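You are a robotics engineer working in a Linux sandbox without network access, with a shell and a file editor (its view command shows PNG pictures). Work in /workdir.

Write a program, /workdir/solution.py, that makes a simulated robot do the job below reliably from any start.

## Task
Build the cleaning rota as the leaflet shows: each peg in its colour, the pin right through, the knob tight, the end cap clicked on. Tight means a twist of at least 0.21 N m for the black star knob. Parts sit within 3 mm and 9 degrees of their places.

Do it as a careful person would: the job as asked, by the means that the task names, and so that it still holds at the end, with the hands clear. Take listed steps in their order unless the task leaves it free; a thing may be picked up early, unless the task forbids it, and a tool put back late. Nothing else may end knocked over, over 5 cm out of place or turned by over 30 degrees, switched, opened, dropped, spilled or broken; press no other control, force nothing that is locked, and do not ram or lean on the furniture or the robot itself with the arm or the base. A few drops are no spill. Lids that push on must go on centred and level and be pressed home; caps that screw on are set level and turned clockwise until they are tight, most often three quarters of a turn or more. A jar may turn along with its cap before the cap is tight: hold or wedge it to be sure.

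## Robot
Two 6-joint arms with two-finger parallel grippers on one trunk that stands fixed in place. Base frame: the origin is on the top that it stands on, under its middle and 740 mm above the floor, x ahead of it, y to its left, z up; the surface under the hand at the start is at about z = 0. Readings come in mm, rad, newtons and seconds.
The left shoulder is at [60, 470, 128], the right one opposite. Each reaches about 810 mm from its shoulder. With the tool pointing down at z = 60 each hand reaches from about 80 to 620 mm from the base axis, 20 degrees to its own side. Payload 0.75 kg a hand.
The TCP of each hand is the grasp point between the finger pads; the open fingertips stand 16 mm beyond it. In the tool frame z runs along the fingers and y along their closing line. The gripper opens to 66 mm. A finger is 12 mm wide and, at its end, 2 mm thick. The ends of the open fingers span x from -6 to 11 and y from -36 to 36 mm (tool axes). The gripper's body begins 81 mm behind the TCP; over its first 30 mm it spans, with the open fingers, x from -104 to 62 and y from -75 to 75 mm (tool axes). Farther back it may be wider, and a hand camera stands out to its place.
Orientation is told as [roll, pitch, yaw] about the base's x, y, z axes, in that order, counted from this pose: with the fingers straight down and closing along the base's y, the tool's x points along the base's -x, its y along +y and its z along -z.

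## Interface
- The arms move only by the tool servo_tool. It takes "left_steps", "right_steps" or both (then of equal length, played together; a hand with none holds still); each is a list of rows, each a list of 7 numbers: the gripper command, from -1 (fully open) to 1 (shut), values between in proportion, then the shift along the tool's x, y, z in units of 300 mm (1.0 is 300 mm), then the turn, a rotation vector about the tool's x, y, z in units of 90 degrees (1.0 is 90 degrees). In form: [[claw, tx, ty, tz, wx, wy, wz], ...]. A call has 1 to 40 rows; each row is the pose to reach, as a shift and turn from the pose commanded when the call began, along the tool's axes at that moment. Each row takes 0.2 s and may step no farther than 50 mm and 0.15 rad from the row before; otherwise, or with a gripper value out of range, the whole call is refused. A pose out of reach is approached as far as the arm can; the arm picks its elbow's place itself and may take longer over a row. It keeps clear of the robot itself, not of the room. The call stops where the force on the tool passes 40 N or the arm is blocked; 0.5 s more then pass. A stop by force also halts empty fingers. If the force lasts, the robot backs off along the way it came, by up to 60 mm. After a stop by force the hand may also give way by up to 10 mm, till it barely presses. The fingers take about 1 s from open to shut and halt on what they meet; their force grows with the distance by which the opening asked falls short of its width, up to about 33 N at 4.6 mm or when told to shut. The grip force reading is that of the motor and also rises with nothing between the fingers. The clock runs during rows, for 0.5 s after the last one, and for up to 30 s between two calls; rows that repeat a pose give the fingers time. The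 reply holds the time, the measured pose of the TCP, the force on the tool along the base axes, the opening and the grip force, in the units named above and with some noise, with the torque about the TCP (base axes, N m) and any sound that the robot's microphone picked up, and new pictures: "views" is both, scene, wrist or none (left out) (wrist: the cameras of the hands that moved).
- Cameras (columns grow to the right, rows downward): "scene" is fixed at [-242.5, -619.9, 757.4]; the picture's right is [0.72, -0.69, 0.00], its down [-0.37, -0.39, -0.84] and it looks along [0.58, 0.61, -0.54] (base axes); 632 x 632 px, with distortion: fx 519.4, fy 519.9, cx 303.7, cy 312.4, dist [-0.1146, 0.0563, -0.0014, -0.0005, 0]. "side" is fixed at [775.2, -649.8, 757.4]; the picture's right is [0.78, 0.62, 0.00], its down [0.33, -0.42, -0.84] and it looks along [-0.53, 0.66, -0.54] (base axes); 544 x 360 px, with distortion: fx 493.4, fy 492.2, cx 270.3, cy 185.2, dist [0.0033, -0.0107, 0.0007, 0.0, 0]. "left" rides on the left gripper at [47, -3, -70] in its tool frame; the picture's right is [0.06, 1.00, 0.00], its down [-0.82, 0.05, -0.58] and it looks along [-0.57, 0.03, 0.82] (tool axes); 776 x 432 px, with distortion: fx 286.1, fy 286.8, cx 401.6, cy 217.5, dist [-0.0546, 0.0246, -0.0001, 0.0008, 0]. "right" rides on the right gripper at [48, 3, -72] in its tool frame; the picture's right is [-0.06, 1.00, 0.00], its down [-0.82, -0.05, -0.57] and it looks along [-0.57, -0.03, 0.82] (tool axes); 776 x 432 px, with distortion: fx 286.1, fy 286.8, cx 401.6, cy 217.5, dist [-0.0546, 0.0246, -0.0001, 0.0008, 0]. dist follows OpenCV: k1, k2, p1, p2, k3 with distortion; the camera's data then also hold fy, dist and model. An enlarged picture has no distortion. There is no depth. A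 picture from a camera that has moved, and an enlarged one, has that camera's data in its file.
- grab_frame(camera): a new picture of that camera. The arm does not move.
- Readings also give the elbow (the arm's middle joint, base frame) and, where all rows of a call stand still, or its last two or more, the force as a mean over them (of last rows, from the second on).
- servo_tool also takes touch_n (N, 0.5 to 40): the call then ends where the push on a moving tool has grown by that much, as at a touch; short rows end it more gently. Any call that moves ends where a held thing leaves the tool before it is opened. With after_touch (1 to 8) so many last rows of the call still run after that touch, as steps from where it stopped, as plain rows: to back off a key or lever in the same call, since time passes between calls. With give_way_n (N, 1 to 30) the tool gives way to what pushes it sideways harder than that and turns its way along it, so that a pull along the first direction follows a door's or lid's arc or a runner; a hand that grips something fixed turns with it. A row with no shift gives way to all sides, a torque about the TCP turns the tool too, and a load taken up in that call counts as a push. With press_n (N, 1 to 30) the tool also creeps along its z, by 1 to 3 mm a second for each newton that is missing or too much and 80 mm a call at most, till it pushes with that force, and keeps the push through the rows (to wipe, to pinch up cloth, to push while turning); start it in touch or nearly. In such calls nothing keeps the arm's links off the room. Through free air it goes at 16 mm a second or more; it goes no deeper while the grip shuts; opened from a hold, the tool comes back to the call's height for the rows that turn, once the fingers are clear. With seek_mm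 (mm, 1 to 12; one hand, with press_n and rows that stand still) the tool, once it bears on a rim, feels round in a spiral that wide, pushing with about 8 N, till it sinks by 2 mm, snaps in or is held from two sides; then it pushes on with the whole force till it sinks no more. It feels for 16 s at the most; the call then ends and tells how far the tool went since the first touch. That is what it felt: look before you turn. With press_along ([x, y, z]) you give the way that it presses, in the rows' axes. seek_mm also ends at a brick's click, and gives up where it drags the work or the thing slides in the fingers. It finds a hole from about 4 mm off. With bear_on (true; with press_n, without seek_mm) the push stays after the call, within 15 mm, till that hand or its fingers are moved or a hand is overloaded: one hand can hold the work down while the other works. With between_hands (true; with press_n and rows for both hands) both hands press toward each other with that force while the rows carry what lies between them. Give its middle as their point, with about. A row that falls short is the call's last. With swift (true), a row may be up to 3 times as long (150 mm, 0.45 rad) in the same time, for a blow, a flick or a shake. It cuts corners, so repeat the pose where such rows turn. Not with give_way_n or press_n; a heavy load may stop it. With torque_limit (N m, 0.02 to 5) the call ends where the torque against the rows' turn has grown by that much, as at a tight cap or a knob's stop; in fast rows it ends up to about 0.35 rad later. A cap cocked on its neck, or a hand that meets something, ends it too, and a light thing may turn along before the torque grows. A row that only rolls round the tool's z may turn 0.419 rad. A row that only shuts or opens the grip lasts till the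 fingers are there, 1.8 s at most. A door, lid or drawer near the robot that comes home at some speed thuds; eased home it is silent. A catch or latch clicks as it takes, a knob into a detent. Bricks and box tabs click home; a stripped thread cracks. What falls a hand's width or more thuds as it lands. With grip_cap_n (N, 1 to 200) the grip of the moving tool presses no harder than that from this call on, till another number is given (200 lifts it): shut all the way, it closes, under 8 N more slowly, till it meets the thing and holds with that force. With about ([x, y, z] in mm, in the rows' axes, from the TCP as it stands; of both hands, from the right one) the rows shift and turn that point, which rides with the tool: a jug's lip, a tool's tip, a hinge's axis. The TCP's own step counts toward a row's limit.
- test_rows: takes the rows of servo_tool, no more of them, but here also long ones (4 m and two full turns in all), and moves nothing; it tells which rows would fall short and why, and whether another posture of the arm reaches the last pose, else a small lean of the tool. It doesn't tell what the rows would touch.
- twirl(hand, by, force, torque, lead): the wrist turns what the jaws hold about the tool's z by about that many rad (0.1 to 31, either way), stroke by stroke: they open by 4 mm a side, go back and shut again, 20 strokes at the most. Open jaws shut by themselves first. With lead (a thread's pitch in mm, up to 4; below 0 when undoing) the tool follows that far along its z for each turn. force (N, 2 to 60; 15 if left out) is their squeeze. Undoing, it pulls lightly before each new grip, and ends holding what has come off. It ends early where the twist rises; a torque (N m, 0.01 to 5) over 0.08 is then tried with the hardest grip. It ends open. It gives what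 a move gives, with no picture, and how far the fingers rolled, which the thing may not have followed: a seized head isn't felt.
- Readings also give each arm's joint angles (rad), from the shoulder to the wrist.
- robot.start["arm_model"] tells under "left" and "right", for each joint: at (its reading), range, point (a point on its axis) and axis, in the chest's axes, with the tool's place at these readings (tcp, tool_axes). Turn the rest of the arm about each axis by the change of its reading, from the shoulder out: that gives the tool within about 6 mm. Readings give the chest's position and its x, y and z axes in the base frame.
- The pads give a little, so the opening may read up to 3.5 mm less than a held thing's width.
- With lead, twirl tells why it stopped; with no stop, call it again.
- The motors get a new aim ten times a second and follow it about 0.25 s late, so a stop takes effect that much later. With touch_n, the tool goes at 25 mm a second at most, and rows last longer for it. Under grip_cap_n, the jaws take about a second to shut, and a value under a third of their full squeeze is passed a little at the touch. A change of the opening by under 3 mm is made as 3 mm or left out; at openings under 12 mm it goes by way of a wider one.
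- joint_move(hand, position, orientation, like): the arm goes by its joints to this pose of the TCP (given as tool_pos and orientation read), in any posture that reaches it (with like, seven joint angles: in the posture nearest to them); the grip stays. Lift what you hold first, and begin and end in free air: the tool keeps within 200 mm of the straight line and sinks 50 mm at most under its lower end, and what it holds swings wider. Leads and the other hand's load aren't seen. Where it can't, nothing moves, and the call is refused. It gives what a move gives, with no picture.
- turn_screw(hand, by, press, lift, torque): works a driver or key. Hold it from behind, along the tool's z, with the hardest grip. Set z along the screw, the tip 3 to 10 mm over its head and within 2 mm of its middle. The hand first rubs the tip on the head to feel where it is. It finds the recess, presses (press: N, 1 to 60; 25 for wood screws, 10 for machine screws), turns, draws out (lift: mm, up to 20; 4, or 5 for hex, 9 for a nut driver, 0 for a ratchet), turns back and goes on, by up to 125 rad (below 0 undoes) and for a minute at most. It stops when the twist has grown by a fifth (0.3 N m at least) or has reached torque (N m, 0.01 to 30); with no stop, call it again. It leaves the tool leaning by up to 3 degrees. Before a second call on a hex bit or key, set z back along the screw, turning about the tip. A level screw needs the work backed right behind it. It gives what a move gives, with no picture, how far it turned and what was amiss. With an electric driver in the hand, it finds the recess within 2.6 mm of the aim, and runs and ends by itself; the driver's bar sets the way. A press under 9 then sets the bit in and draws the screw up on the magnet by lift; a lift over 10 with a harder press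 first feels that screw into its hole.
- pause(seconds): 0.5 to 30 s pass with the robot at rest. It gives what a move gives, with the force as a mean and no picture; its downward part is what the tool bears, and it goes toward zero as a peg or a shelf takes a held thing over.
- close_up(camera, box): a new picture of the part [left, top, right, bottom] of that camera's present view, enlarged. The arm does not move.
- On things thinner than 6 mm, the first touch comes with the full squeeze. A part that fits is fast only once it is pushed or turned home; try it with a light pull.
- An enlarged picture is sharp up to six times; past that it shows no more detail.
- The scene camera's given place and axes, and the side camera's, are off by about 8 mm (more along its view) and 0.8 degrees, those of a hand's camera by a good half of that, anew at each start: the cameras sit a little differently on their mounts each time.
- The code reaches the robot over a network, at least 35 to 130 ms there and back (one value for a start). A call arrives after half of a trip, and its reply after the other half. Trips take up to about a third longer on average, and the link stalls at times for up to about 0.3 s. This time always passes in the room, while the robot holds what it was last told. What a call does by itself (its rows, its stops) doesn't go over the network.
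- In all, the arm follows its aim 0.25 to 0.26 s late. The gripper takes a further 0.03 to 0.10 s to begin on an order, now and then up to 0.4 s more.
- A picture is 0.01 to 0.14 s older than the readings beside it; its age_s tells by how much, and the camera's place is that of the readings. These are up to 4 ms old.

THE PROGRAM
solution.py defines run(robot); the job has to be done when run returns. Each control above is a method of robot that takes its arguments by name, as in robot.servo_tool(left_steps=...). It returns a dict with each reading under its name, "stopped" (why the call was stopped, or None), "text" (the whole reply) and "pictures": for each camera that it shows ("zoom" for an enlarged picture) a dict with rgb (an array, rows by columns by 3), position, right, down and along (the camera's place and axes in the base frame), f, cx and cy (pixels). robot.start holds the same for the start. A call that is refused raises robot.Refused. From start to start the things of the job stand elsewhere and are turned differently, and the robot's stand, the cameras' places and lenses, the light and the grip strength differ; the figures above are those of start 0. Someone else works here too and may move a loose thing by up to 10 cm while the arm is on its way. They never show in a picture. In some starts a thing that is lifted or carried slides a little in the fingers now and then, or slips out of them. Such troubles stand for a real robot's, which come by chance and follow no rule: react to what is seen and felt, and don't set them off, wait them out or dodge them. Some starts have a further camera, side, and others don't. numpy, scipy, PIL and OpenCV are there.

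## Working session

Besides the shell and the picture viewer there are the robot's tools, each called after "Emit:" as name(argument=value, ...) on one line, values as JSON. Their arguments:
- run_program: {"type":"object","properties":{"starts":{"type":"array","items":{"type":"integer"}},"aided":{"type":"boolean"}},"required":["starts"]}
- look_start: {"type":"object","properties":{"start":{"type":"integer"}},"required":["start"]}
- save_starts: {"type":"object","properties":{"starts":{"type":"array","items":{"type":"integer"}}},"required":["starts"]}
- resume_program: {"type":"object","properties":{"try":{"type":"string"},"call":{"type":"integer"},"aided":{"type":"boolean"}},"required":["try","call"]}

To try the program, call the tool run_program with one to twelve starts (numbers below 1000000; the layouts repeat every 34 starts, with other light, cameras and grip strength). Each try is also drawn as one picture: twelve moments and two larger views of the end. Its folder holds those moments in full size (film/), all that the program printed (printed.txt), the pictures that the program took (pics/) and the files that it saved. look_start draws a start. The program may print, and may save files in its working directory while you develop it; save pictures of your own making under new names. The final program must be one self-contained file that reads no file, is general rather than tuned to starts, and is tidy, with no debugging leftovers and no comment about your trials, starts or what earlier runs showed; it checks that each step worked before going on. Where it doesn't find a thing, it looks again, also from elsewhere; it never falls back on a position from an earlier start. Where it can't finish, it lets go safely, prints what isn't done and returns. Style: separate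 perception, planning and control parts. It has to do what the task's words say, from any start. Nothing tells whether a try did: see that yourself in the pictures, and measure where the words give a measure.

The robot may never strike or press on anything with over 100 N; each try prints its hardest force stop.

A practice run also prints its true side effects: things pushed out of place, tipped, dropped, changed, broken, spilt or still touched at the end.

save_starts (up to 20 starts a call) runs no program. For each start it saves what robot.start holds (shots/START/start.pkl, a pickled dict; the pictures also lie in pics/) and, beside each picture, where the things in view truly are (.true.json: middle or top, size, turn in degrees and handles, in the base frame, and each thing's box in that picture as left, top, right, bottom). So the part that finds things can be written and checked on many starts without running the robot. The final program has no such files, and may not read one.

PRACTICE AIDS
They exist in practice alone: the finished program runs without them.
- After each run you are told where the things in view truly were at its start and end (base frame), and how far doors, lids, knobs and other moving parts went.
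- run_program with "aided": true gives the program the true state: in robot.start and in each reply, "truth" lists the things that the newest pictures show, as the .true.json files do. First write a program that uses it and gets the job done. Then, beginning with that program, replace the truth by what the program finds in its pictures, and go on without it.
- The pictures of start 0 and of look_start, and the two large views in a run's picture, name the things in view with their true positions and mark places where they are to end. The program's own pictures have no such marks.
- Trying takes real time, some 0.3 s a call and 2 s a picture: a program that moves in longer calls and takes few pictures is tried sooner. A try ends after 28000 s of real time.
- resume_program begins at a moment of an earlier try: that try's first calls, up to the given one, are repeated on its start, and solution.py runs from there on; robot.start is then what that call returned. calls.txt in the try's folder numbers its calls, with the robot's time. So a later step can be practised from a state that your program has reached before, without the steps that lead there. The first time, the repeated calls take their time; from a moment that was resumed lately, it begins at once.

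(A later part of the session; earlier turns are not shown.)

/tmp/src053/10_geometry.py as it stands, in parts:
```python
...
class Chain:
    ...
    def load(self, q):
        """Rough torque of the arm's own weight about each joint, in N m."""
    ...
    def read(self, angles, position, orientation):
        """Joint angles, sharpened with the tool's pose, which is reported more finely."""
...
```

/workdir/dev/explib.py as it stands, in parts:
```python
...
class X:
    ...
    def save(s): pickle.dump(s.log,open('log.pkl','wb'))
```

Emit:
run_program(starts=[6801,6802,6804,6810,6812,6817,6831])

```text
start 6801: the program ran to its end; ended at 1181 s after 819 calls; force stops 0; side effects: none; picture: runs/055_start6801/film.png
truly, at the start (base frame, mm): rota board middle [304.0, 385.0, 55.0], turned -102.0 degrees; flat spacer middle [35.0, 247.0, 4.0], turned 137.0 degrees; rota disc middle [209.0, 649.0, 14.0], turned 149.0 degrees; red room peg middle [183.0, 61.0, 20.0], turned 174.0 degrees; orange room peg middle [369.0, 118.0, 26.0], turned -90.0 degrees; yellow room peg middle [321.0, 164.0, 26.0], turned -90.0 degrees; green room peg middle [270.0, -1.0, 20.0], turned -121.0 degrees; blue room peg middle [449.0, 75.0, 20.0], turned -31.0 degrees; purple room peg middle [321.0, 118.0, 26.0], turned -90.0 degrees; black room peg middle [369.0, 164.0, 26.0], turned -90.0 degrees; white room peg middle [419.0, -35.0, 20.0], turned 152.0 degrees; red pointer middle [400.0, 607.0, 4.0], turned -85.0 degrees; lock pin middle [594.0, -26.0, 7.0], turned -138.0 degrees; tall collar middle [546.0, 57.0, 10.0], turned 122.0 degrees; title plate middle [483.0, 159.0, 31.0], turned -83.0 degrees; black star knob middle [199.0, -8.0, 8.0],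 turned -156.0 degrees
truly, at the end (base frame, mm): rota board middle [303.0, 385.0, 55.0], turned -102.0 degrees; flat spacer middle [294.0, 387.0, 22.0], turned -163.0 degrees; rota disc middle [294.0, 387.0, 40.0], turned -103.0 degrees; red room peg middle [342.0, 354.0, 41.0], turned -168.0 degrees; orange room peg middle [304.0, 330.0, 41.0], turned -88.0 degrees; yellow room peg middle [261.0, 340.0, 41.0], turned -125.0 degrees; green room peg middle [238.0, 377.0, 41.0], turned -53.0 degrees; blue room peg middle [247.0, 420.0, 41.0], turned 117.0 degrees; purple room peg middle [284.0, 444.0, 41.0], turned -33.0 degrees; black room peg middle [327.0, 434.0, 41.0], turned -37.0 degrees; white room peg middle [351.0, 397.0, 41.0], turned -106.0 degrees; red pointer middle [270.0, 392.0, 58.0], turned -103.0 degrees; lock pin middle [261.0, 394.0, 48.0], turned -104.0 degrees; tall collar middle [294.0, 387.0, 72.0], turned -66.0 degrees; title plate middle [414.0, 362.0, 41.0], turned -102.0 degrees; black star knob middle [294.0, 387.0, 89.0], turned -77.0 degrees
The rota is built.

start 6802: the program ran to its end; ended at 1596 s after 1035 calls; force stops 0; side effects: none; picture: runs/055_start6802/film.png
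truly, at the start (base frame, mm): rota board middle [352.0, 108.0, 55.0], turned -79.0 degrees; flat spacer middle [578.0, -200.0, 4.0], turned -2.0 degrees; rota disc middle [253.0, 359.0, 14.0], turned 105.0 degrees; red room peg middle [321.0, -178.0, 26.0], turned -90.0 degrees; orange room peg middle [369.0, -132.0, 26.0], turned -90.0 degrees; yellow room peg middle [167.0, -42.0, 20.0], turned -128.0 degrees; green room peg middle [264.0, -89.0, 20.0], turned 48.0 degrees; blue room peg middle [369.0, -178.0, 26.0], turned -90.0 degrees; purple room peg middle [220.0, -103.0, 20.0], turned 101.0 degrees; black room peg middle [369.0, -86.0, 26.0], turned -90.0 degrees; white room peg middle [360.0, -279.0, 10.0], turned -6.0 degrees; red pointer middle [410.0, 352.0, 4.0], turned -142.0 degrees; lock pin middle [422.0, -323.0, 7.0], turned -133.0 degrees; tall collar middle [160.0, 167.0, 10.0], turned -14.0 degrees; title plate middle [467.0, -107.0, 31.0], turned -106.0 degrees; black star knob middle [194.0, -202.0, 8.0], turned -70.0 degrees
truly, at the end (base frame, mm): rota board middle [348.0, 111.0, 55.0], turned -79.0 degrees; flat spacer middle [338.0, 110.0, 22.0], turned 84.0 degrees; rota disc middle [338.0, 110.0, 40.0], turned -80.0 degrees; red room peg middle [395.0, 97.0, 41.0], turned -172.0 degrees; orange room peg middle [369.0, 62.0, 41.0], turned 99.0 degrees; yellow room peg middle [326.0, 54.0, 41.0], turned 110.0 degrees; green room peg middle [289.0, 79.0, 41.0], turned 36.0 degrees; blue room peg middle [282.0, 122.0, 41.0], turned -45.0 degrees; purple room peg middle [306.0, 159.0, 41.0], turned 63.0 degrees; black room peg middle [350.0, 167.0, 41.0], turned -50.0 degrees; white room peg middle [386.0, 142.0, 41.0], turned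 -152.0 degrees; red pointer middle [314.0, 105.0, 58.0], turned -80.0 degrees; lock pin middle [305.0, 103.0, 48.0], turned 122.0 degrees; tall collar middle [339.0, 109.0, 72.0], turned -88.0 degrees; title plate middle [459.0, 132.0, 41.0], turned -79.0 degrees; black star knob middle [338.0, 110.0, 89.0], turned -116.0 degrees
The rota is built.

start 6804: the program ran to its end; ended at 1316 s after 891 calls; force stops 0; side effects: none; picture: runs/055_start6804/film.png
truly, at the start (base frame, mm): rota board middle [340.0, 143.0, 55.0], turned -88.0 degrees; flat spacer middle [126.0, -131.0, 4.0], turned -12.0 degrees; rota disc middle [259.0, 415.0, 14.0], turned 49.0 degrees; red room peg middle [190.0, -122.0, 20.0], turned 108.0 degrees; orange room peg middle [373.0, -72.0, 26.0], turned -87.0 degrees; yellow room peg middle [323.0, -29.0, 26.0], turned -87.0 degrees; green room peg middle [185.0, -193.0, 20.0], turned -59.0 degrees; blue room peg middle [375.0, -118.0, 26.0], turned -87.0 degrees; purple room peg middle [325.0, -75.0, 26.0], turned -87.0 degrees; black room peg middle [416.0, -16.0, 10.0], turned 92.0 degrees; white room peg middle [239.0, -113.0, 20.0], turned -7.0 degrees; red pointer middle [581.0, 398.0, 4.0], turned -103.0 degrees; lock pin middle [402.0, -230.0, 35.0], turned -89.0 degrees; tall collar middle [85.0, 53.0, 10.0], turned 103.0 degrees; title plate middle [458.0, -68.0, 31.0], turned -87.0 degrees; black star knob middle [100.0, -36.0, 8.0], turned -105.0 degrees
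truly, at the end (base frame, mm): rota board middle [339.0, 144.0, 55.0], turned -88.0 degrees; flat spacer middle [328.0, 144.0, 22.0], turned 153.0 degrees; rota disc middle [328.0, 144.0, 40.0], turned -87.0 degrees; red room peg middle [383.0, 124.0, 41.0], turned 25.0 degrees; orange room peg middle [353.0, 91.0, 41.0], turned -40.0 degrees; yellow room peg middle [308.0, 90.0, 41.0], turned -51.0 degrees; green room peg middle [276.0, 120.0, 41.0], turned -55.0 degrees; blue room peg middle [274.0, 163.0, 41.0], turned -66.0 degrees; purple room peg middle [304.0, 196.0, 41.0], turned 146.0 degrees; black room peg middle [348.0, 198.0, 41.0], turned -174.0 degrees; white room peg middle [381.0, 168.0, 41.0], turned -50.0 degrees; red pointer middle [304.0, 143.0, 58.0], turned -89.0 degrees; lock pin middle [295.0, 143.0, 48.0], turned 45.0 degrees; tall collar middle [329.0, 143.0, 72.0], turned 117.0 degrees; title plate middle [452.0, 148.0, 41.0], turned -88.0 degrees; black star knob middle [329.0, 144.0, 89.0], turned -93.0 degrees
The rota is built.

start 6810: the program ran to its end; ended at 1757 s after 1099 calls; force stops 0; side effects: none; picture: runs/055_start6810/film.png
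truly, at the start (base frame, mm): rota board middle [364.0, 153.0, 55.0], turned -85.0 degrees; flat spacer middle [161.0, 64.0, 4.0], turned 152.0 degrees; rota disc middle [284.0, 433.0, 14.0], turned 142.0 degrees; red room peg middle [321.0, -128.0, 26.0], turned -90.0 degrees; orange room peg middle [369.0, -82.0, 26.0], turned -90.0 degrees; yellow room peg middle [245.0, -24.0, 20.0], turned 158.0 degrees; green room peg middle [447.0, -235.0, 20.0], turned -87.0 degrees; blue room peg middle [369.0, -128.0, 26.0], turned -90.0 degrees; purple room peg middle [260.0, -81.0, 20.0], turned -88.0 degrees; black room peg middle [353.0, 8.0, 10.0], turned -156.0 degrees; white room peg middle [282.0, -249.0, 20.0], turned -163.0 degrees; red pointer middle [470.0, 454.0, 4.0], turned -88.0 degrees; lock pin middle [528.0, -208.0, 7.0], turned 152.0 degrees; tall collar middle [180.0, -25.0, 10.0], turned -72.0 degrees; title plate middle [451.0, -51.0, 31.0], turned -81.0 degrees; black star knob middle [124.0, -222.0, 8.0], turned -50.0 degrees
truly, at the end (base frame, mm): rota board middle [363.0, 154.0, 55.0], turned -85.0 degrees; flat spacer middle [353.0, 153.0, 22.0], turned -180.0 degrees; rota disc middle [353.0, 154.0, 40.0], turned -85.0 degrees; red room peg middle [409.0, 136.0, 41.0], turned -104.0 degrees; orange room peg middle [379.0, 102.0, 41.0], turned -156.0 degrees; yellow room peg middle [336.0, 99.0, 41.0], turned -88.0 degrees; green room peg middle [302.0, 128.0, 41.0], turned -77.0 degrees; blue room peg middle [298.0, 171.0, 41.0], turned -42.0 degrees; purple room peg middle [327.0, 206.0, 41.0], turned 151.0 degrees; black room peg middle [371.0, 209.0, 41.0], turned 0.0 degrees; white room peg middle [405.0, 180.0, 41.0], turned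 -51.0 degrees; red pointer middle [329.0, 151.0, 58.0], turned -86.0 degrees; lock pin middle [320.0, 151.0, 48.0], turned 106.0 degrees; tall collar middle [354.0, 153.0, 72.0], turned 18.0 degrees; title plate middle [476.0, 162.0, 41.0], turned -86.0 degrees; black star knob middle [353.0, 153.0, 89.0], turned -103.0 degrees
pin: stopped in row 4 (right hand): the held thing left the tool; the commanded pose is now the measured one
red peg: it is not where it was
The rota is built.

start 6812: the program ran to its end; ended at 1337 s after 890 calls; force stops 0; side effects: none; picture: runs/055_start6812/film.png
truly, at the start (base frame, mm): rota board middle [361.0, 151.0, 55.0], turned -90.0 degrees; flat spacer middle [479.0, -283.0, 4.0], turned 89.0 degrees; rota disc middle [305.0, 441.0, 14.0], turned 102.0 degrees; red room peg middle [321.0, -128.0, 26.0], turned -90.0 degrees; orange room peg middle [369.0, -82.0, 26.0], turned -90.0 degrees; yellow room peg middle [272.0, -36.0, 20.0], turned 86.0 degrees; green room peg middle [209.0, -239.0, 20.0], turned -14.0 degrees; blue room peg middle [369.0, -128.0, 26.0], turned -90.0 degrees; purple room peg middle [207.0, 0.0, 20.0], turned -49.0 degrees; black room peg middle [359.0, 7.0, 20.0], turned -81.0 degrees; white room peg middle [358.0, -224.0, 10.0], turned -10.0 degrees; red pointer middle [435.0, 374.0, 4.0], turned 161.0 degrees; lock pin middle [540.0, -153.0, 7.0], turned 10.0 degrees; tall collar middle [85.0, -35.0, 10.0], turned 61.0 degrees; title plate middle [469.0, -71.0, 31.0], turned -96.0 degrees; black star knob middle [216.0, -160.0, 8.0], turned -42.0 degrees
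truly, at the end (base frame, mm): rota board middle [359.0, 153.0, 55.0], turned -90.0 degrees; flat spacer middle [349.0, 152.0, 22.0], turned -146.0 degrees; rota disc middle [349.0, 153.0, 40.0], turned -90.0 degrees; red room peg middle [402.0, 132.0, 41.0], turned 81.0 degrees; orange room peg middle [372.0, 100.0, 41.0], turned -35.0 degrees; yellow room peg middle [327.0, 100.0, 41.0], turned -3.0 degrees; green room peg middle [296.0, 131.0, 41.0], turned -46.0 degrees; blue room peg middle [296.0, 175.0, 41.0], turned -52.0 degrees; purple room peg middle [327.0, 206.0, 41.0], turned -34.0 degrees; black room peg middle [371.0, 207.0, 41.0], turned -52.0 degrees; white room peg middle [403.0, 176.0, 41.0], turned -37.0 degrees; red pointer middle [324.0, 153.0, 58.0], turned -90.0 degrees; lock pin middle [315.0, 153.0, 48.0], turned 146.0 degrees; tall collar middle [349.0, 152.0, 72.0], turned -57.0 degrees; title plate middle [472.0, 153.0, 41.0], turned -90.0 degrees; black star knob middle [349.0, 153.0, 89.0], turned 53.0 degrees
The rota is built.

start 6817: the program ran to its end; ended at 1460 s after 969 calls; force stops 0; side effects: none; picture: runs/055_start6817/film.png
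truly, at the start (base frame, mm): rota board middle [231.0, 222.0, 55.0], turned -13.0 degrees; flat spacer middle [466.0, 302.0, 4.0], turned 94.0 degrees; rota disc middle [253.0, 493.0, 14.0], turned 31.0 degrees; red room peg middle [165.0, 37.0, 20.0], turned -20.0 degrees; orange room peg middle [369.0, -32.0, 26.0], turned -90.0 degrees; yellow room peg middle [218.0, 21.0, 10.0], turned 127.0 degrees; green room peg middle [257.0, -153.0, 20.0], turned 149.0 degrees; blue room peg middle [369.0, -78.0, 26.0], turned -90.0 degrees; purple room peg middle [219.0, -9.0, 20.0], turned 154.0 degrees; black room peg middle [369.0, 14.0, 26.0], turned -90.0 degrees; white room peg middle [442.0, -196.0, 20.0], turned -127.0 degrees; red pointer middle [436.0, 546.0, 4.0], turned -79.0 degrees; lock pin middle [558.0, -60.0, 7.0], turned -134.0 degrees; tall collar middle [355.0, -191.0, 10.0], turned -38.0 degrees; title plate middle [458.0, 71.0, 31.0], turned -80.0 degrees; black star knob middle [169.0, -62.0, 8.0], turned -75.0 degrees
truly, at the end (base frame, mm): rota board middle [181.0, 201.0, 55.0], turned -11.0 degrees; flat spacer middle [178.0, 191.0, 22.0], turned 149.0 degrees; rota disc middle [179.0, 192.0, 40.0], turned -12.0 degrees; red room peg middle [211.0, 239.0, 41.0], turned -37.0 degrees; orange room peg middle [235.0, 202.0, 41.0], turned 74.0 degrees; yellow room peg middle [226.0, 159.0, 41.0], turned 119.0 degrees; green room peg middle [190.0, 134.0, 41.0], turned 149.0 degrees; blue room peg middle [146.0, 144.0, 41.0], turned -20.0 degrees; purple room peg middle [122.0, 180.0, 41.0], turned 138.0 degrees; black room peg middle [131.0, 224.0, 41.0], turned -50.0 degrees; white room peg middle [168.0, 248.0, 41.0], turned -157.0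 degrees; red pointer middle [174.0, 168.0, 58.0], turned -12.0 degrees; lock pin middle [172.0, 159.0, 48.0], turned -158.0 degrees; tall collar middle [179.0, 192.0, 72.0], turned -63.0 degrees; title plate middle [202.0, 313.0, 41.0], turned -11.0 degrees; black star knob middle [179.0, 191.0, 89.0], turned -63.0 degrees
spacer: the board is not where it was
The rota is built.

start 6831: the program ran to its end; ended at 1407 s after 922 calls; force stops 0; side effects: none; picture: runs/055_start6831/film.png
truly, at the start (base frame, mm): rota board middle [273.0, 84.0, 55.0], turned 1.0 degrees; flat spacer middle [467.0, 74.0, 4.0], turned -13.0 degrees; rota disc middle [246.0, 416.0, 14.0], turned 83.0 degrees; red room peg middle [321.0, -178.0, 26.0], turned -90.0 degrees; orange room peg middle [369.0, -132.0, 26.0], turned -90.0 degrees; yellow room peg middle [321.0, -86.0, 26.0], turned -90.0 degrees; green room peg middle [210.0, -254.0, 20.0], turned -30.0 degrees; blue room peg middle [369.0, -178.0, 26.0], turned -90.0 degrees; purple room peg middle [167.0, -120.0, 20.0], turned -101.0 degrees; black room peg middle [369.0, -86.0, 26.0], turned -90.0 degrees; white room peg middle [504.0, -233.0, 20.0], turned -161.0 degrees; red pointer middle [375.0, 291.0, 4.0], turned 159.0 degrees; lock pin middle [508.0, -315.0, 7.0], turned 121.0 degrees; tall collar middle [168.0, -208.0, 10.0], turned 98.0 degrees; title plate middle [441.0, -92.0, 31.0], turned -96.0 degrees; black star knob middle [220.0, -151.0, 8.0], turned -53.0 degrees
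truly, at the end (base frame, mm): rota board middle [271.0, 87.0, 55.0], turned 1.0 degrees; flat spacer middle [271.0, 77.0, 22.0], turned 13.0 degrees; rota disc middle [272.0, 77.0, 40.0], turned 1.0 degrees; red room peg middle [293.0, 131.0, 41.0], turned -62.0 degrees; orange room peg middle [325.0, 100.0, 41.0], turned 23.0 degrees; yellow room peg middle [326.0, 55.0, 41.0], turned -168.0 degrees; green room peg middle [295.0, 24.0, 41.0], turned 153.0 degrees; blue room peg middle [250.0, 23.0, 41.0], turned 75.0 degrees; purple room peg middle [219.0, 53.0, 41.0], turned -37.0 degrees; black room peg middle [218.0, 98.0, 41.0], turned -18.0 degrees; white room peg middle [249.0, 131.0, 41.0], turned -123.0 degrees; red pointer middle [272.0, 52.0, 58.0], turned 0.0 degrees; lock pin middle [272.0, 44.0, 48.0], turned 144.0 degrees; tall collar middle [272.0, 77.0, 72.0], turned -65.0 degrees; title plate middle [269.0, 200.0, 41.0], turned 1.0 degrees; black star knob middle [272.0, 77.0, 89.0], turned -180.0 degrees
The rota is built.
```

```bash
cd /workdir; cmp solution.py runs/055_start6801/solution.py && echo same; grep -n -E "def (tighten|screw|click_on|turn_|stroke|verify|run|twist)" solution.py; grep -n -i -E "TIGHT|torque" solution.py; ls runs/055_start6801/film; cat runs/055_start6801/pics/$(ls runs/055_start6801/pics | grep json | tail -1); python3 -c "
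from PIL import Image;print(Image.open('runs/055_start6801/film/00_0s.png').size)"
```

```text
same
1781:    def verify(self, part):
1996:    def twist(self, angle, limit):
2013:    def tighten(self, knob):
2047:    def click_on(self, cap):
2131:def run(robot):
139:        """Rough torque of the arm's own weight about each joint, in N m."""
369:TIGHT = 0.21            # N m
1466:    """Tries roomy, deep grips first. Tight, shallow or makeshift ones are for a part that is hard to get at."""
1570:        """Gives the robot an order that leads through these aims. Returns whether a torque limit ended it."""
1578:            if "torque_limit" in arguments and "torque" in stop:
1586:        """Sends the arm through these joint aims, one to a row. Returns whether a torque limit ended it."""
2007:        stopped = arm.opening > 21 and arm.roll(angle, THREAD * angle, torque_limit=limit)
2013:    def tighten(self, knob):
2020:                self.twist(0.6, TIGHT + 0.11)
2021:                if self.twist(0.5, TIGHT + 0.02):
2024:            raise Setback("it does not get tight")
2086:            self.tighten(part)
00_0s.png
01_41s.png
02_76s.png
03_137s.png
04_191s.png
05_269s.png
06_415s.png
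07_585s.png
08_759s.png
09_891s.png
10_1042s.png
11_1181s.png
{"position": [320.9, 425.1, 234.6], "right": [0.7913, -0.6112, 0.0131], "down": [-0.481, -0.6092, 0.6305], "along": [-0.3773, -0.5052, -0.7761], "f": 286.1, "cx": 401.6, "cy": 217.5, "fy": 286.8, "dist": [-0.0546, 0.0246, -0.0001, 0.0008, 0], "model": "radial", "age_s": 0.038}(640, 400)
```

```bash
cd /workdir; sed -n 1775,1812p solution.py; sed -n 1975,2135p solution.py
```

```text
        """Views of the rota from three sides."""
        views = self.tour([self.over_post(170, roll) for roll in (-2.0, 0, 2.0)])
        if not views or not self.scene.track(self.scene.board, views):
            raise Setback("the board is not where it was")
        return views

    def verify(self, part):
        """Makes sure that a part is in its place and no peg is gone: at a glance, or else from three sides."""
        scene, views = self.scene, [self.arm.look()]
        if part.is_peg:
            scene.track(scene.named["disc"], views)
        plain = scene.confirm(part, views) and not any(scene.is_missed(peg, views) for peg in scene.parts if peg.done)
        if not plain and scene.review(self.look_round()):
            raise Setback("it is not in its place, or has jolted others out of theirs")

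    def screens(self, view):
        return [Thing(self.load.shape, view.tool @ self.load.place)] if self.load else []

    def sight(self, thing, view, close_up=None):
        """Makes sure of the place of the board or of a built part."""
        if not self.scene.track(thing, [view], screens=self.screens(view), close_up=close_up):
            raise Setback(f"the {thing.name} is not where it was")

    def check_load(self, view, close_up=None):
        """Measures how the load sits in the fingers. Returns False if it has slid."""
        steady = self.grips() and self.load.track(view, close_up)
        if not self.grips() or self.load.dangles:
            raise Setback("it has slipped in the fingers")
        return steady

    # ---- taking and putting down

    def grips(self):
        return -4 < self.arm.opening - self.span < 2

    def hover(self, part, transfer):
        """Has a close look at a part from above its grip. Returns False if it lies the other way round."""
        self.span, self.arm.asked_opening = transfer.width, transfer.opening

    def insert(self, part):
        arm, scene, balks = self.arm, self.scene, 0
        lower, tolerance, pace = (self.lower_peg, 0.5, 0.3) if part.is_peg else (self.lower, 0.6, 1.0)
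        spun = self.carry(scene.goal(part), part.drop, part.entry + 16)
        self.load.place = self.load.place @ inverse(spun) @ scene.goal(part)
        search = pace * (SEARCH[:, ::-1] if part.dive else SEARCH)
        for attempt in range(len(search)):
            aside = arm.tool[:3, :2] @ (PARALLAX + search[balks]) * [1, 1, 0]
            if self.poise(part, aside, tolerance + 0.03 * attempt):
                if lower(part, aside):
                    break
                balks, self.load.jolted = balks + 1, True
            arm.slide((part.entry + 18 - self.load_height()) * UP, self.load.place[:3, 3], 2)
            self.level(scene.lane(part, self.load.place, part.entry), 24, 16)
        else:
            raise Setback("it does not go in")
        self.release(scene.goal(part, part.host), max(45, part.entry - part.drop + 15))
        part.built = True
        self.verify(part)

    def twist(self, angle, limit):
        """Takes a new grip on the knob and turns it clockwise. Returns whether the twist reached the limit."""
        arm, knob = self.arm, self.scene.named["knob"]
        if lobes := (arm.angles[5] + ROLL_REACH + 0.15) // LOBE:
            arm.roll(-lobes * LOBE)
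        self.sight(self.scene.board, arm.look())
        for height in (7.5, 5.5, 3.5):
            target = apply(self.scene.goal(knob), height * UP)
            arm.approach(FINGER_END, target)
        arm.set_fingers(0)
        angle = min(angle, ROLL_REACH - arm.angles[5])
        stopped = arm.opening > 21 and arm.roll(angle, THREAD * angle, torque_limit=limit)
        arm.ease()
        arm.set_fingers(knob.width + 16)
        arm.slide(8 * UP, FINGER_END)
        return stopped

    def tighten(self, knob):
        """Runs the knob down its thread, pulls it up hard, and tests that it then bears more than the twist asked."""
        posture = self.over_post(POST_TOP + 35, -ROLL_REACH)
        self.arm.asked_opening = knob.width + 16
        self.go(posture)
        for _ in range(14):
            if self.twist(2 * ROLL_REACH, 0.12):
                self.twist(0.6, TIGHT + 0.11)
                if self.twist(0.5, TIGHT + 0.02):
                    break
        else:
            raise Setback("it does not get tight")
        self.check_down(knob)

    def press(self, part, aside=(0, 0)):
        """Presses a part home with the shut fingertips, till it clicks or bears a hard push."""
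        posture = self.over_post(POST_TOP + 45, 0)
        arm = self.arm
        arm.asked_opening = 0
        self.go(posture)
        self.sight(self.scene.board, arm.look())
        top = apply(part.place, part.shape.height * UP) + arm.tool[:3, :2] @ aside
        for height in (15, 10, 7, 4.5, 2):
            arm.approach(FINGER_TIP, top + height * UP)
        for _ in range(24):
            if "snap" in arm.sounds or arm.push > 33:
                break
            arm.slide(-1.5 * UP, FINGER_TIP)
        else:
            raise Setback("the fingertips did not meet it")
        part.clicked = "snap" in arm.sounds
        arm.ease()
        self.check_down(part)

    def click_on(self, cap):
        """Presses the cap on its middle, and then round about that, till it clicks."""
        for aside in PRESS_SPOTS:
            if not cap.clicked:
                self.press(cap, aside)

    def check_down(self, part):
        self.arm.slide(40 * UP)
        self.arm.set_fingers(part.width + 16)
        part.place = self.scene.goal(part)
        self.verify(part)
        if self.scene.rise(part, part.place) > 2.5:
            raise Setback("it is not right down")

    # ---- the whole job

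    def install(self, part):
        for _ in range(8):
            if part.built:
                break
            if part.place is None:
                part.refuted = ()
                raise Setback("it is not to be seen")
            transfer = plan_transfer(part, self.scene.goal(part), self.hands, self.scene.obstacles(part))
            if transfer is None:
                part.refuted += (part.middle,) * (not part.doubts(part.middle))
                raise Setback("the fingers cannot get at it")
            self.use(transfer.hand)
            if not self.hover(part, transfer):
                continue
            self.take(part, transfer)
            self.arm.sounds = ""
            if transfer.rest is None:
                self.insert(part)
            else:
                self.put_down(transfer.rest)
        else:
            raise Setback("no grip on it suits its place")
        if part.shape is KNOB:
            self.tighten(part)
        elif part.shape is CAP:
            self.click_on(part)
        elif part.shape is PIN and self.scene.rise(part, part.place) > 2.5:
            self.press(part)
        part.done = True

    def next_part(self):
        """The first part that is not done. The pegs go in so that the disc stays balanced; a troublesome one waits."""
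        todo = [part for part in self.scene.parts if not part.done]
        if todo and todo[0].is_peg:
            weight = LOCK / 2 + sum(part.goal for part in self.scene.parts if part.is_peg and part.done)
            return min((part for part in todo if part.is_peg),
                       key=lambda part: (part.setbacks > 1, length((weight + part.goal)[:2])))
        return todo[0] if todo else None

    def build(self):
        """After every setback, frees the hand and takes stock of the table anew."""
        for _ in range(ROUNDS):
            part = self.scene.board
            try:
                self.free_hand()
                self.survey()
                while part := self.next_part():
                    self.install(part)
                    upcoming = self.next_part()
                    stage_ends = upcoming is None or part.is_peg and not upcoming.is_peg
                    if stage_ends and self.scene.review(self.look_round()):
                        raise Setback("not everything has stayed in its place")
                return
            except TROUBLES as setback:
                print(f"{part.name}: {setback}")
                part.setbacks += 1
                if part.setbacks > GIVE_UP:
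                    return

    def finish(self):
        for step in (self.free_hand, lambda: self.go(PARKED)):
            with contextlib.suppress(*TROUBLES):
                step()
        undone = [part.name for part in self.scene.parts if not part.done]
        undone += ["a click from the cap"] * (not self.scene.named["cap"].clicked)
        print("Not done: " + ", ".join(undone) if undone else "The rota is built.")


def run(robot):
    builder = Builder(robot)
    builder.build()
    builder.finish()
```

```bash
cd /workdir; cat > /tmp/capsheet.py <<'E'
import json,glob,os,sys,numpy as np
from PIL import Image,ImageDraw
posts={'054_start3420':(310,376),'054_start3422':(302,160),'054_start3423':(287,361),'054_start3425':(333,383),'054_start3426':(287,193),'054_start3429':(344,248),'054_start3411':(298,347),
'055_start6801':(294,387),'055_start6802':(338,110),'055_start6804':(329,144),'055_start6810':(353,153),'055_start6812':(349,153),'055_start6817':(179,191),'055_start6831':(272,77)}
W,H=320,260
sheet=Image.new('RGB',(W*4,H*4))
for i,(r,p) in enumerate(posts.items()):
    best=None
    for j in sorted(glob.glob(f'runs/{r}/pics/*_left.json'),key=lambda s:int(os.path.basename(s).split('_')[0]))[-4:]:
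        c=json.load(open(j)); d=np.array([*p,70.])-c['position']
        z=d@c['along']; u=c['cx']+c['f']*(d@c['right'])/z; v=c['cy']+c['f']*(d@c['down'])/z
        score=abs(v-100)+0.3*abs(u-400)
        if best is None or score<best[0]: best=(score,j,u,v)
    _,j,u,v=best
    im=Image.open(j.replace('.json','.png')).convert('RGB').crop((int(u-128),int(v-104),int(u+128),int(v+104))).resize((W,H),Image.LANCZOS)
    ImageDraw.Draw(im).text((4,4),r+' '+os.path.basename(j),fill=(255,255,0))
    sheet.paste(im,(W*(i%4),H*(i//4)))
sheet.save('/tmp/caps.png')
E
python3 /tmp/capsheet.py
```

```text
(no output)
```

View /tmp/caps.png

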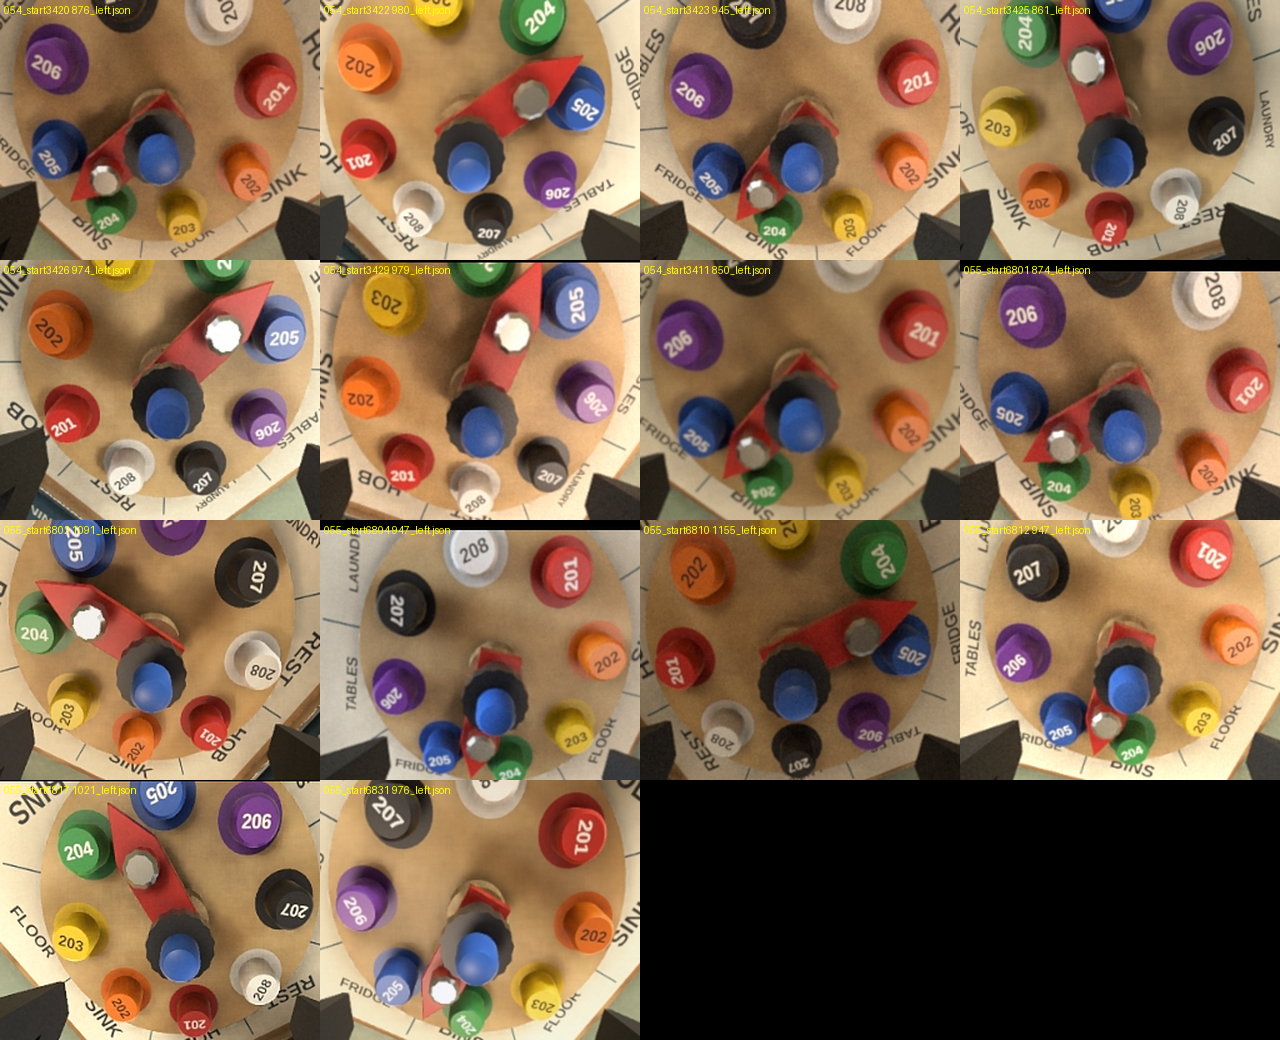

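```bash
cd /workdir; cat > /tmp/chk.py <<'E'
import numpy as np
# board(x,y,yaw) spacer disc(x,y,yaw) 8 pegs pointer(x,y,yaw) pin collar plate(x,y,yaw) knob
R={
3420:"320 376 -89 311 376 310 376 -89 363 355 332 323 288 322 257 353 256 397 287 429 331 429 363 398 285 376 -90 277 375 310 376 432 379 -89 310 376",
3422:"312 162 -78 301 160 303 160 -78 359 150 335 113 292 103 255 127 246 171 270 207 313 216 350 193 278 155 -79 270 153 302 160 422 185 -78 302 160",
3423:"297 360 -91 286 361 287 360 -92 340 337 308 306 264 308 234 340 235 384 267 414 311 413 341 381 262 360 -91 253 361 288 360 409 360 -91 287 361",
3425:"343 384 -84 333 382 333 383 -84 389 366 361 332 317 328 282 356 278 400 306 434 350 438 385 410 309 380 -85 300 380 334 383 455 396 -84 333 383",
3426:"278 198 59 287 192 286 193 60 251 239 294 250 332 228 344 185 321 147 278 136 240 158 229 201 308 180 59 315 176 287 193 181 256 60 287 193",
3429:"334 247 98 344 248 343 249 97 288 264 314 299 358 305 393 278 399 234 372 199 329 193 293 220 368 252 98 376 253 343 249 221 233 97 344 248",
3411:"308 346 -92 298 346 299 347 -92 351 323 319 293 275 294 245 327 246 371 279 401 322 399 354 367 274 347 -92 265 348 299 346 421 344 -92 298 347",
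6801:"303 385 -102 294 387 294 387 -103 342 354 304 330 261 340 238 377 247 420 284 444 327 434 351 397 270 392 -103 261 394 294 387 414 362 -102 294 387",
6802:"348 111 -79 338 110 338 110 -80 395 97 369 62 326 54 289 79 282 122 306 159 350 167 386 142 314 105 -80 305 103 339 109 459 132 -79 338 110",
6804:"339 144 -88 328 144 328 144 -87 383 124 353 91 308 90 276 120 274 163 304 196 348 198 381 168 304 143 -89 295 143 329 143 452 148 -88 329 144",
6810:"363 154 -85 353 153 353 154 -85 409 136 379 102 336 99 302 128 298 171 327 206 371 209 405 180 329 151 -86 320 151 354 153 476 162 -86 353 153",
6812:"359 153 -90 349 152 349 153 -90 402 132 372 100 327 100 296 131 296 175 327 206 371 207 403 176 324 153 -90 315 153 349 152 472 153 -90 349 153",
6817:"181 201 -11 178 191 179 192 -12 211 239 235 202 226 159 190 134 146 144 122 180 131 224 168 248 174 168 -12 172 159 179 192 202 313 -11 179 191",
6831:"271 87 1 271 77 272 77 1 293 131 325 100 326 55 295 24 250 23 219 53 218 98 249 131 272 52 0 272 44 272 77 269 200 1 272 77"}
for s,t in R.items():
    v=list(map(float,t.split())); b=np.array(v[:2]); a=np.radians(v[2]); M=np.array([[np.cos(a),np.sin(a)],[-np.sin(a),np.cos(a)]])
    loc=lambda i:M@(np.array(v[i:i+2])-b)+[0,10]
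    g={'spacer':(3,(0,0)),'disc':(5,(0,0)),'pointer':(24,(0,-24.5)),'pin':(27,(0,-33.5)),'collar':(29,(0,0)),'plate':(31,(0,123.5)),'knob':(34,(0,0))}
    for k in range(8):
        an=np.radians(67.5-45*k); g[f'peg{k}']=(8+2*k,(58*np.cos(an),58*np.sin(an)))
    e={n:np.linalg.norm(loc(i)-p) for n,(i,p) in g.items()}; w=max(e,key=e.get)
    print(s,w,round(e[w],1),'turn',max(abs(v[i]-v[2]) for i in (7,26,33)))
E
python3 /tmp/chk.py
python3 - <<'E'
import re
for r in ('055_start6810','054_start3423'):
    L=open(f'/workdir/runs/{r}/calls.txt').read().splitlines()
    print(r,len(L),set(l.split()[3] for l in L if len(l.split())>3), [l for l in L if len(l.split())>4][:5])
E
```

```text
3420 plate 1.8 turn 1.0
3422 spacer 1.2 turn 1.0
3423 plate 2.5 turn 1.0
3425 peg7 1.2 turn 1.0
3426 peg2 1.4 turn 1.0
3429 plate 1.9 turn 1.0
3411 plate 2.0 turn 0.0
6801 peg3 1.9 turn 1.0
6802 peg3 2.1 turn 1.0
6804 peg6 1.3 turn 1.0
6810 plate 1.9 turn 1.0
6812 peg0 1.3 turn 0.0
6817 peg4 1.6 turn 1.0
6831 peg5 1.3 turn 1.0
055_start6810 1099 {'joint_move', 'close_up', 'servo_tool'} []
054_start3423 890 {'joint_move', 'close_up', 'servo_tool'} []
```

View /workdir/runs/055_start6810/film.png

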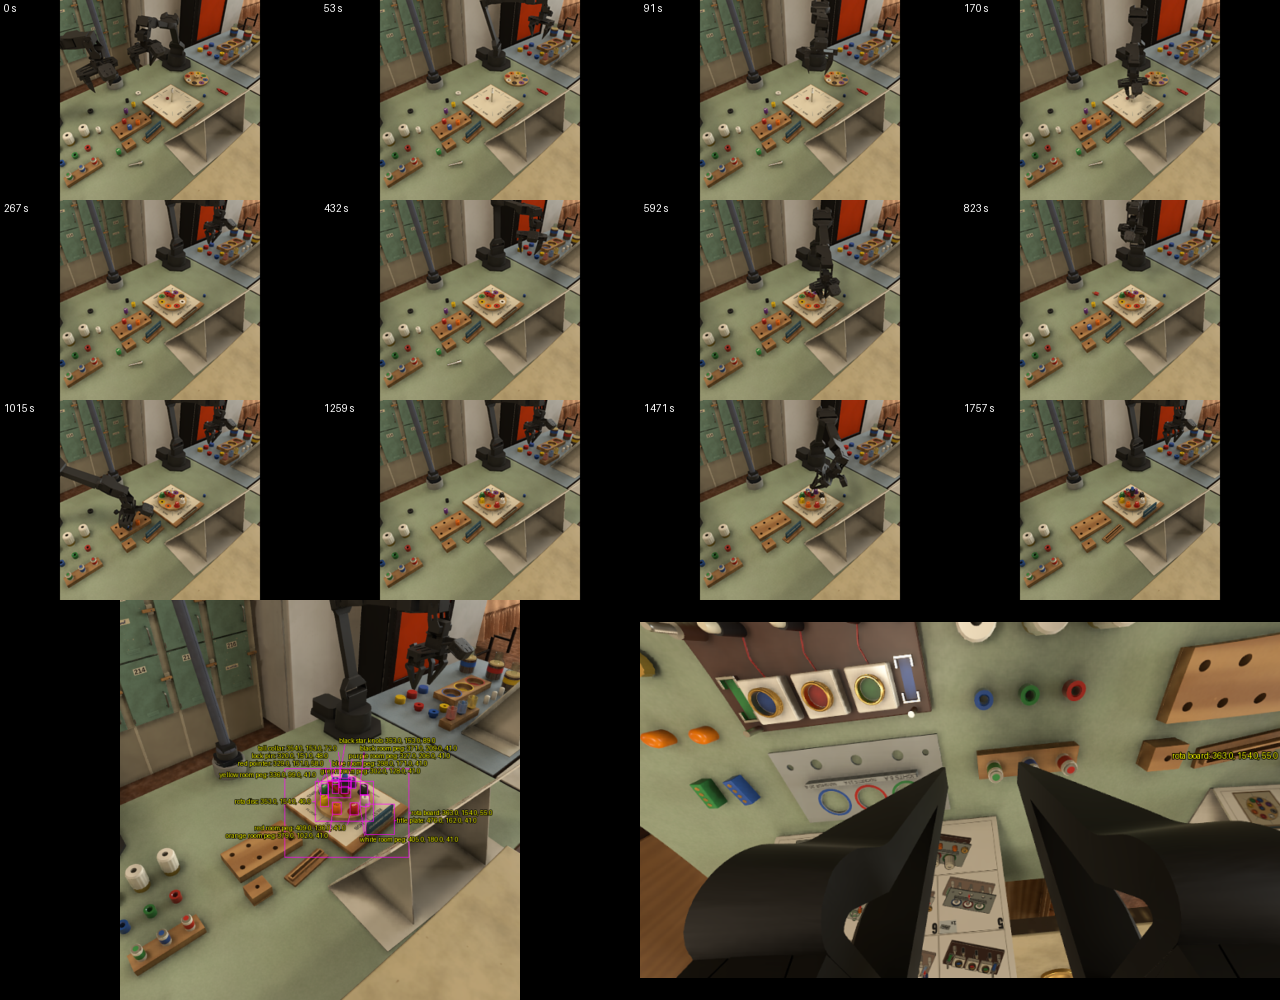

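```bash
cd /workdir; cmp solution.py runs/054_start3420/solution.py && cmp solution.py runs/055_start6831/solution.py && echo "same file as in both batches"; grep -n -E "^(import|from) " solution.py; grep -n -i -E "trial|earlier run|start [0-9]|layout|debug|todo:|fixme|pickle|np\.(load|save)|imwrite|imread|sleep" solution.py; grep -n "print(" solution.py; grep -n -E "^# (=|-)" solution.py | head -30
```

```text
same file as in both batches
3:import contextlib
4:import dataclasses
5:import functools
6:import itertools
8:import cv2
9:import numpy as np
10:from scipy import ndimage
11:from scipy.spatial import ConvexHull
12:from scipy.spatial.transform import Rotation
843:    def footprint(cls, pieces):
1032:                under = Votes.footprint([corners])
1126:        covered = Votes.footprint([apply(thing.place, thing.shape.corners) for thing in self.things()])
1150:        self.bare[Votes.footprint([thing.shape.corners for thing in self.fixed])] = np.nan
2117:                print(f"{part.name}: {setback}")
2128:        print("Not done: " + ", ".join(undone) if undone else "The rota is built.")
23:# ======================================================================================
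25:# ======================================================================================
175:# ======================================================================================
177:# ======================================================================================
443:# ======================================================================================
445:# ======================================================================================
618:# ======================================================================================
620:# ======================================================================================
679:# ======================================================================================
681:# ======================================================================================
791:# ======================================================================================
793:# ======================================================================================
1235:# ======================================================================================
1237:# ======================================================================================
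1519:# ======================================================================================
1521:# ======================================================================================
1695:# ======================================================================================
1697:# ======================================================================================
```

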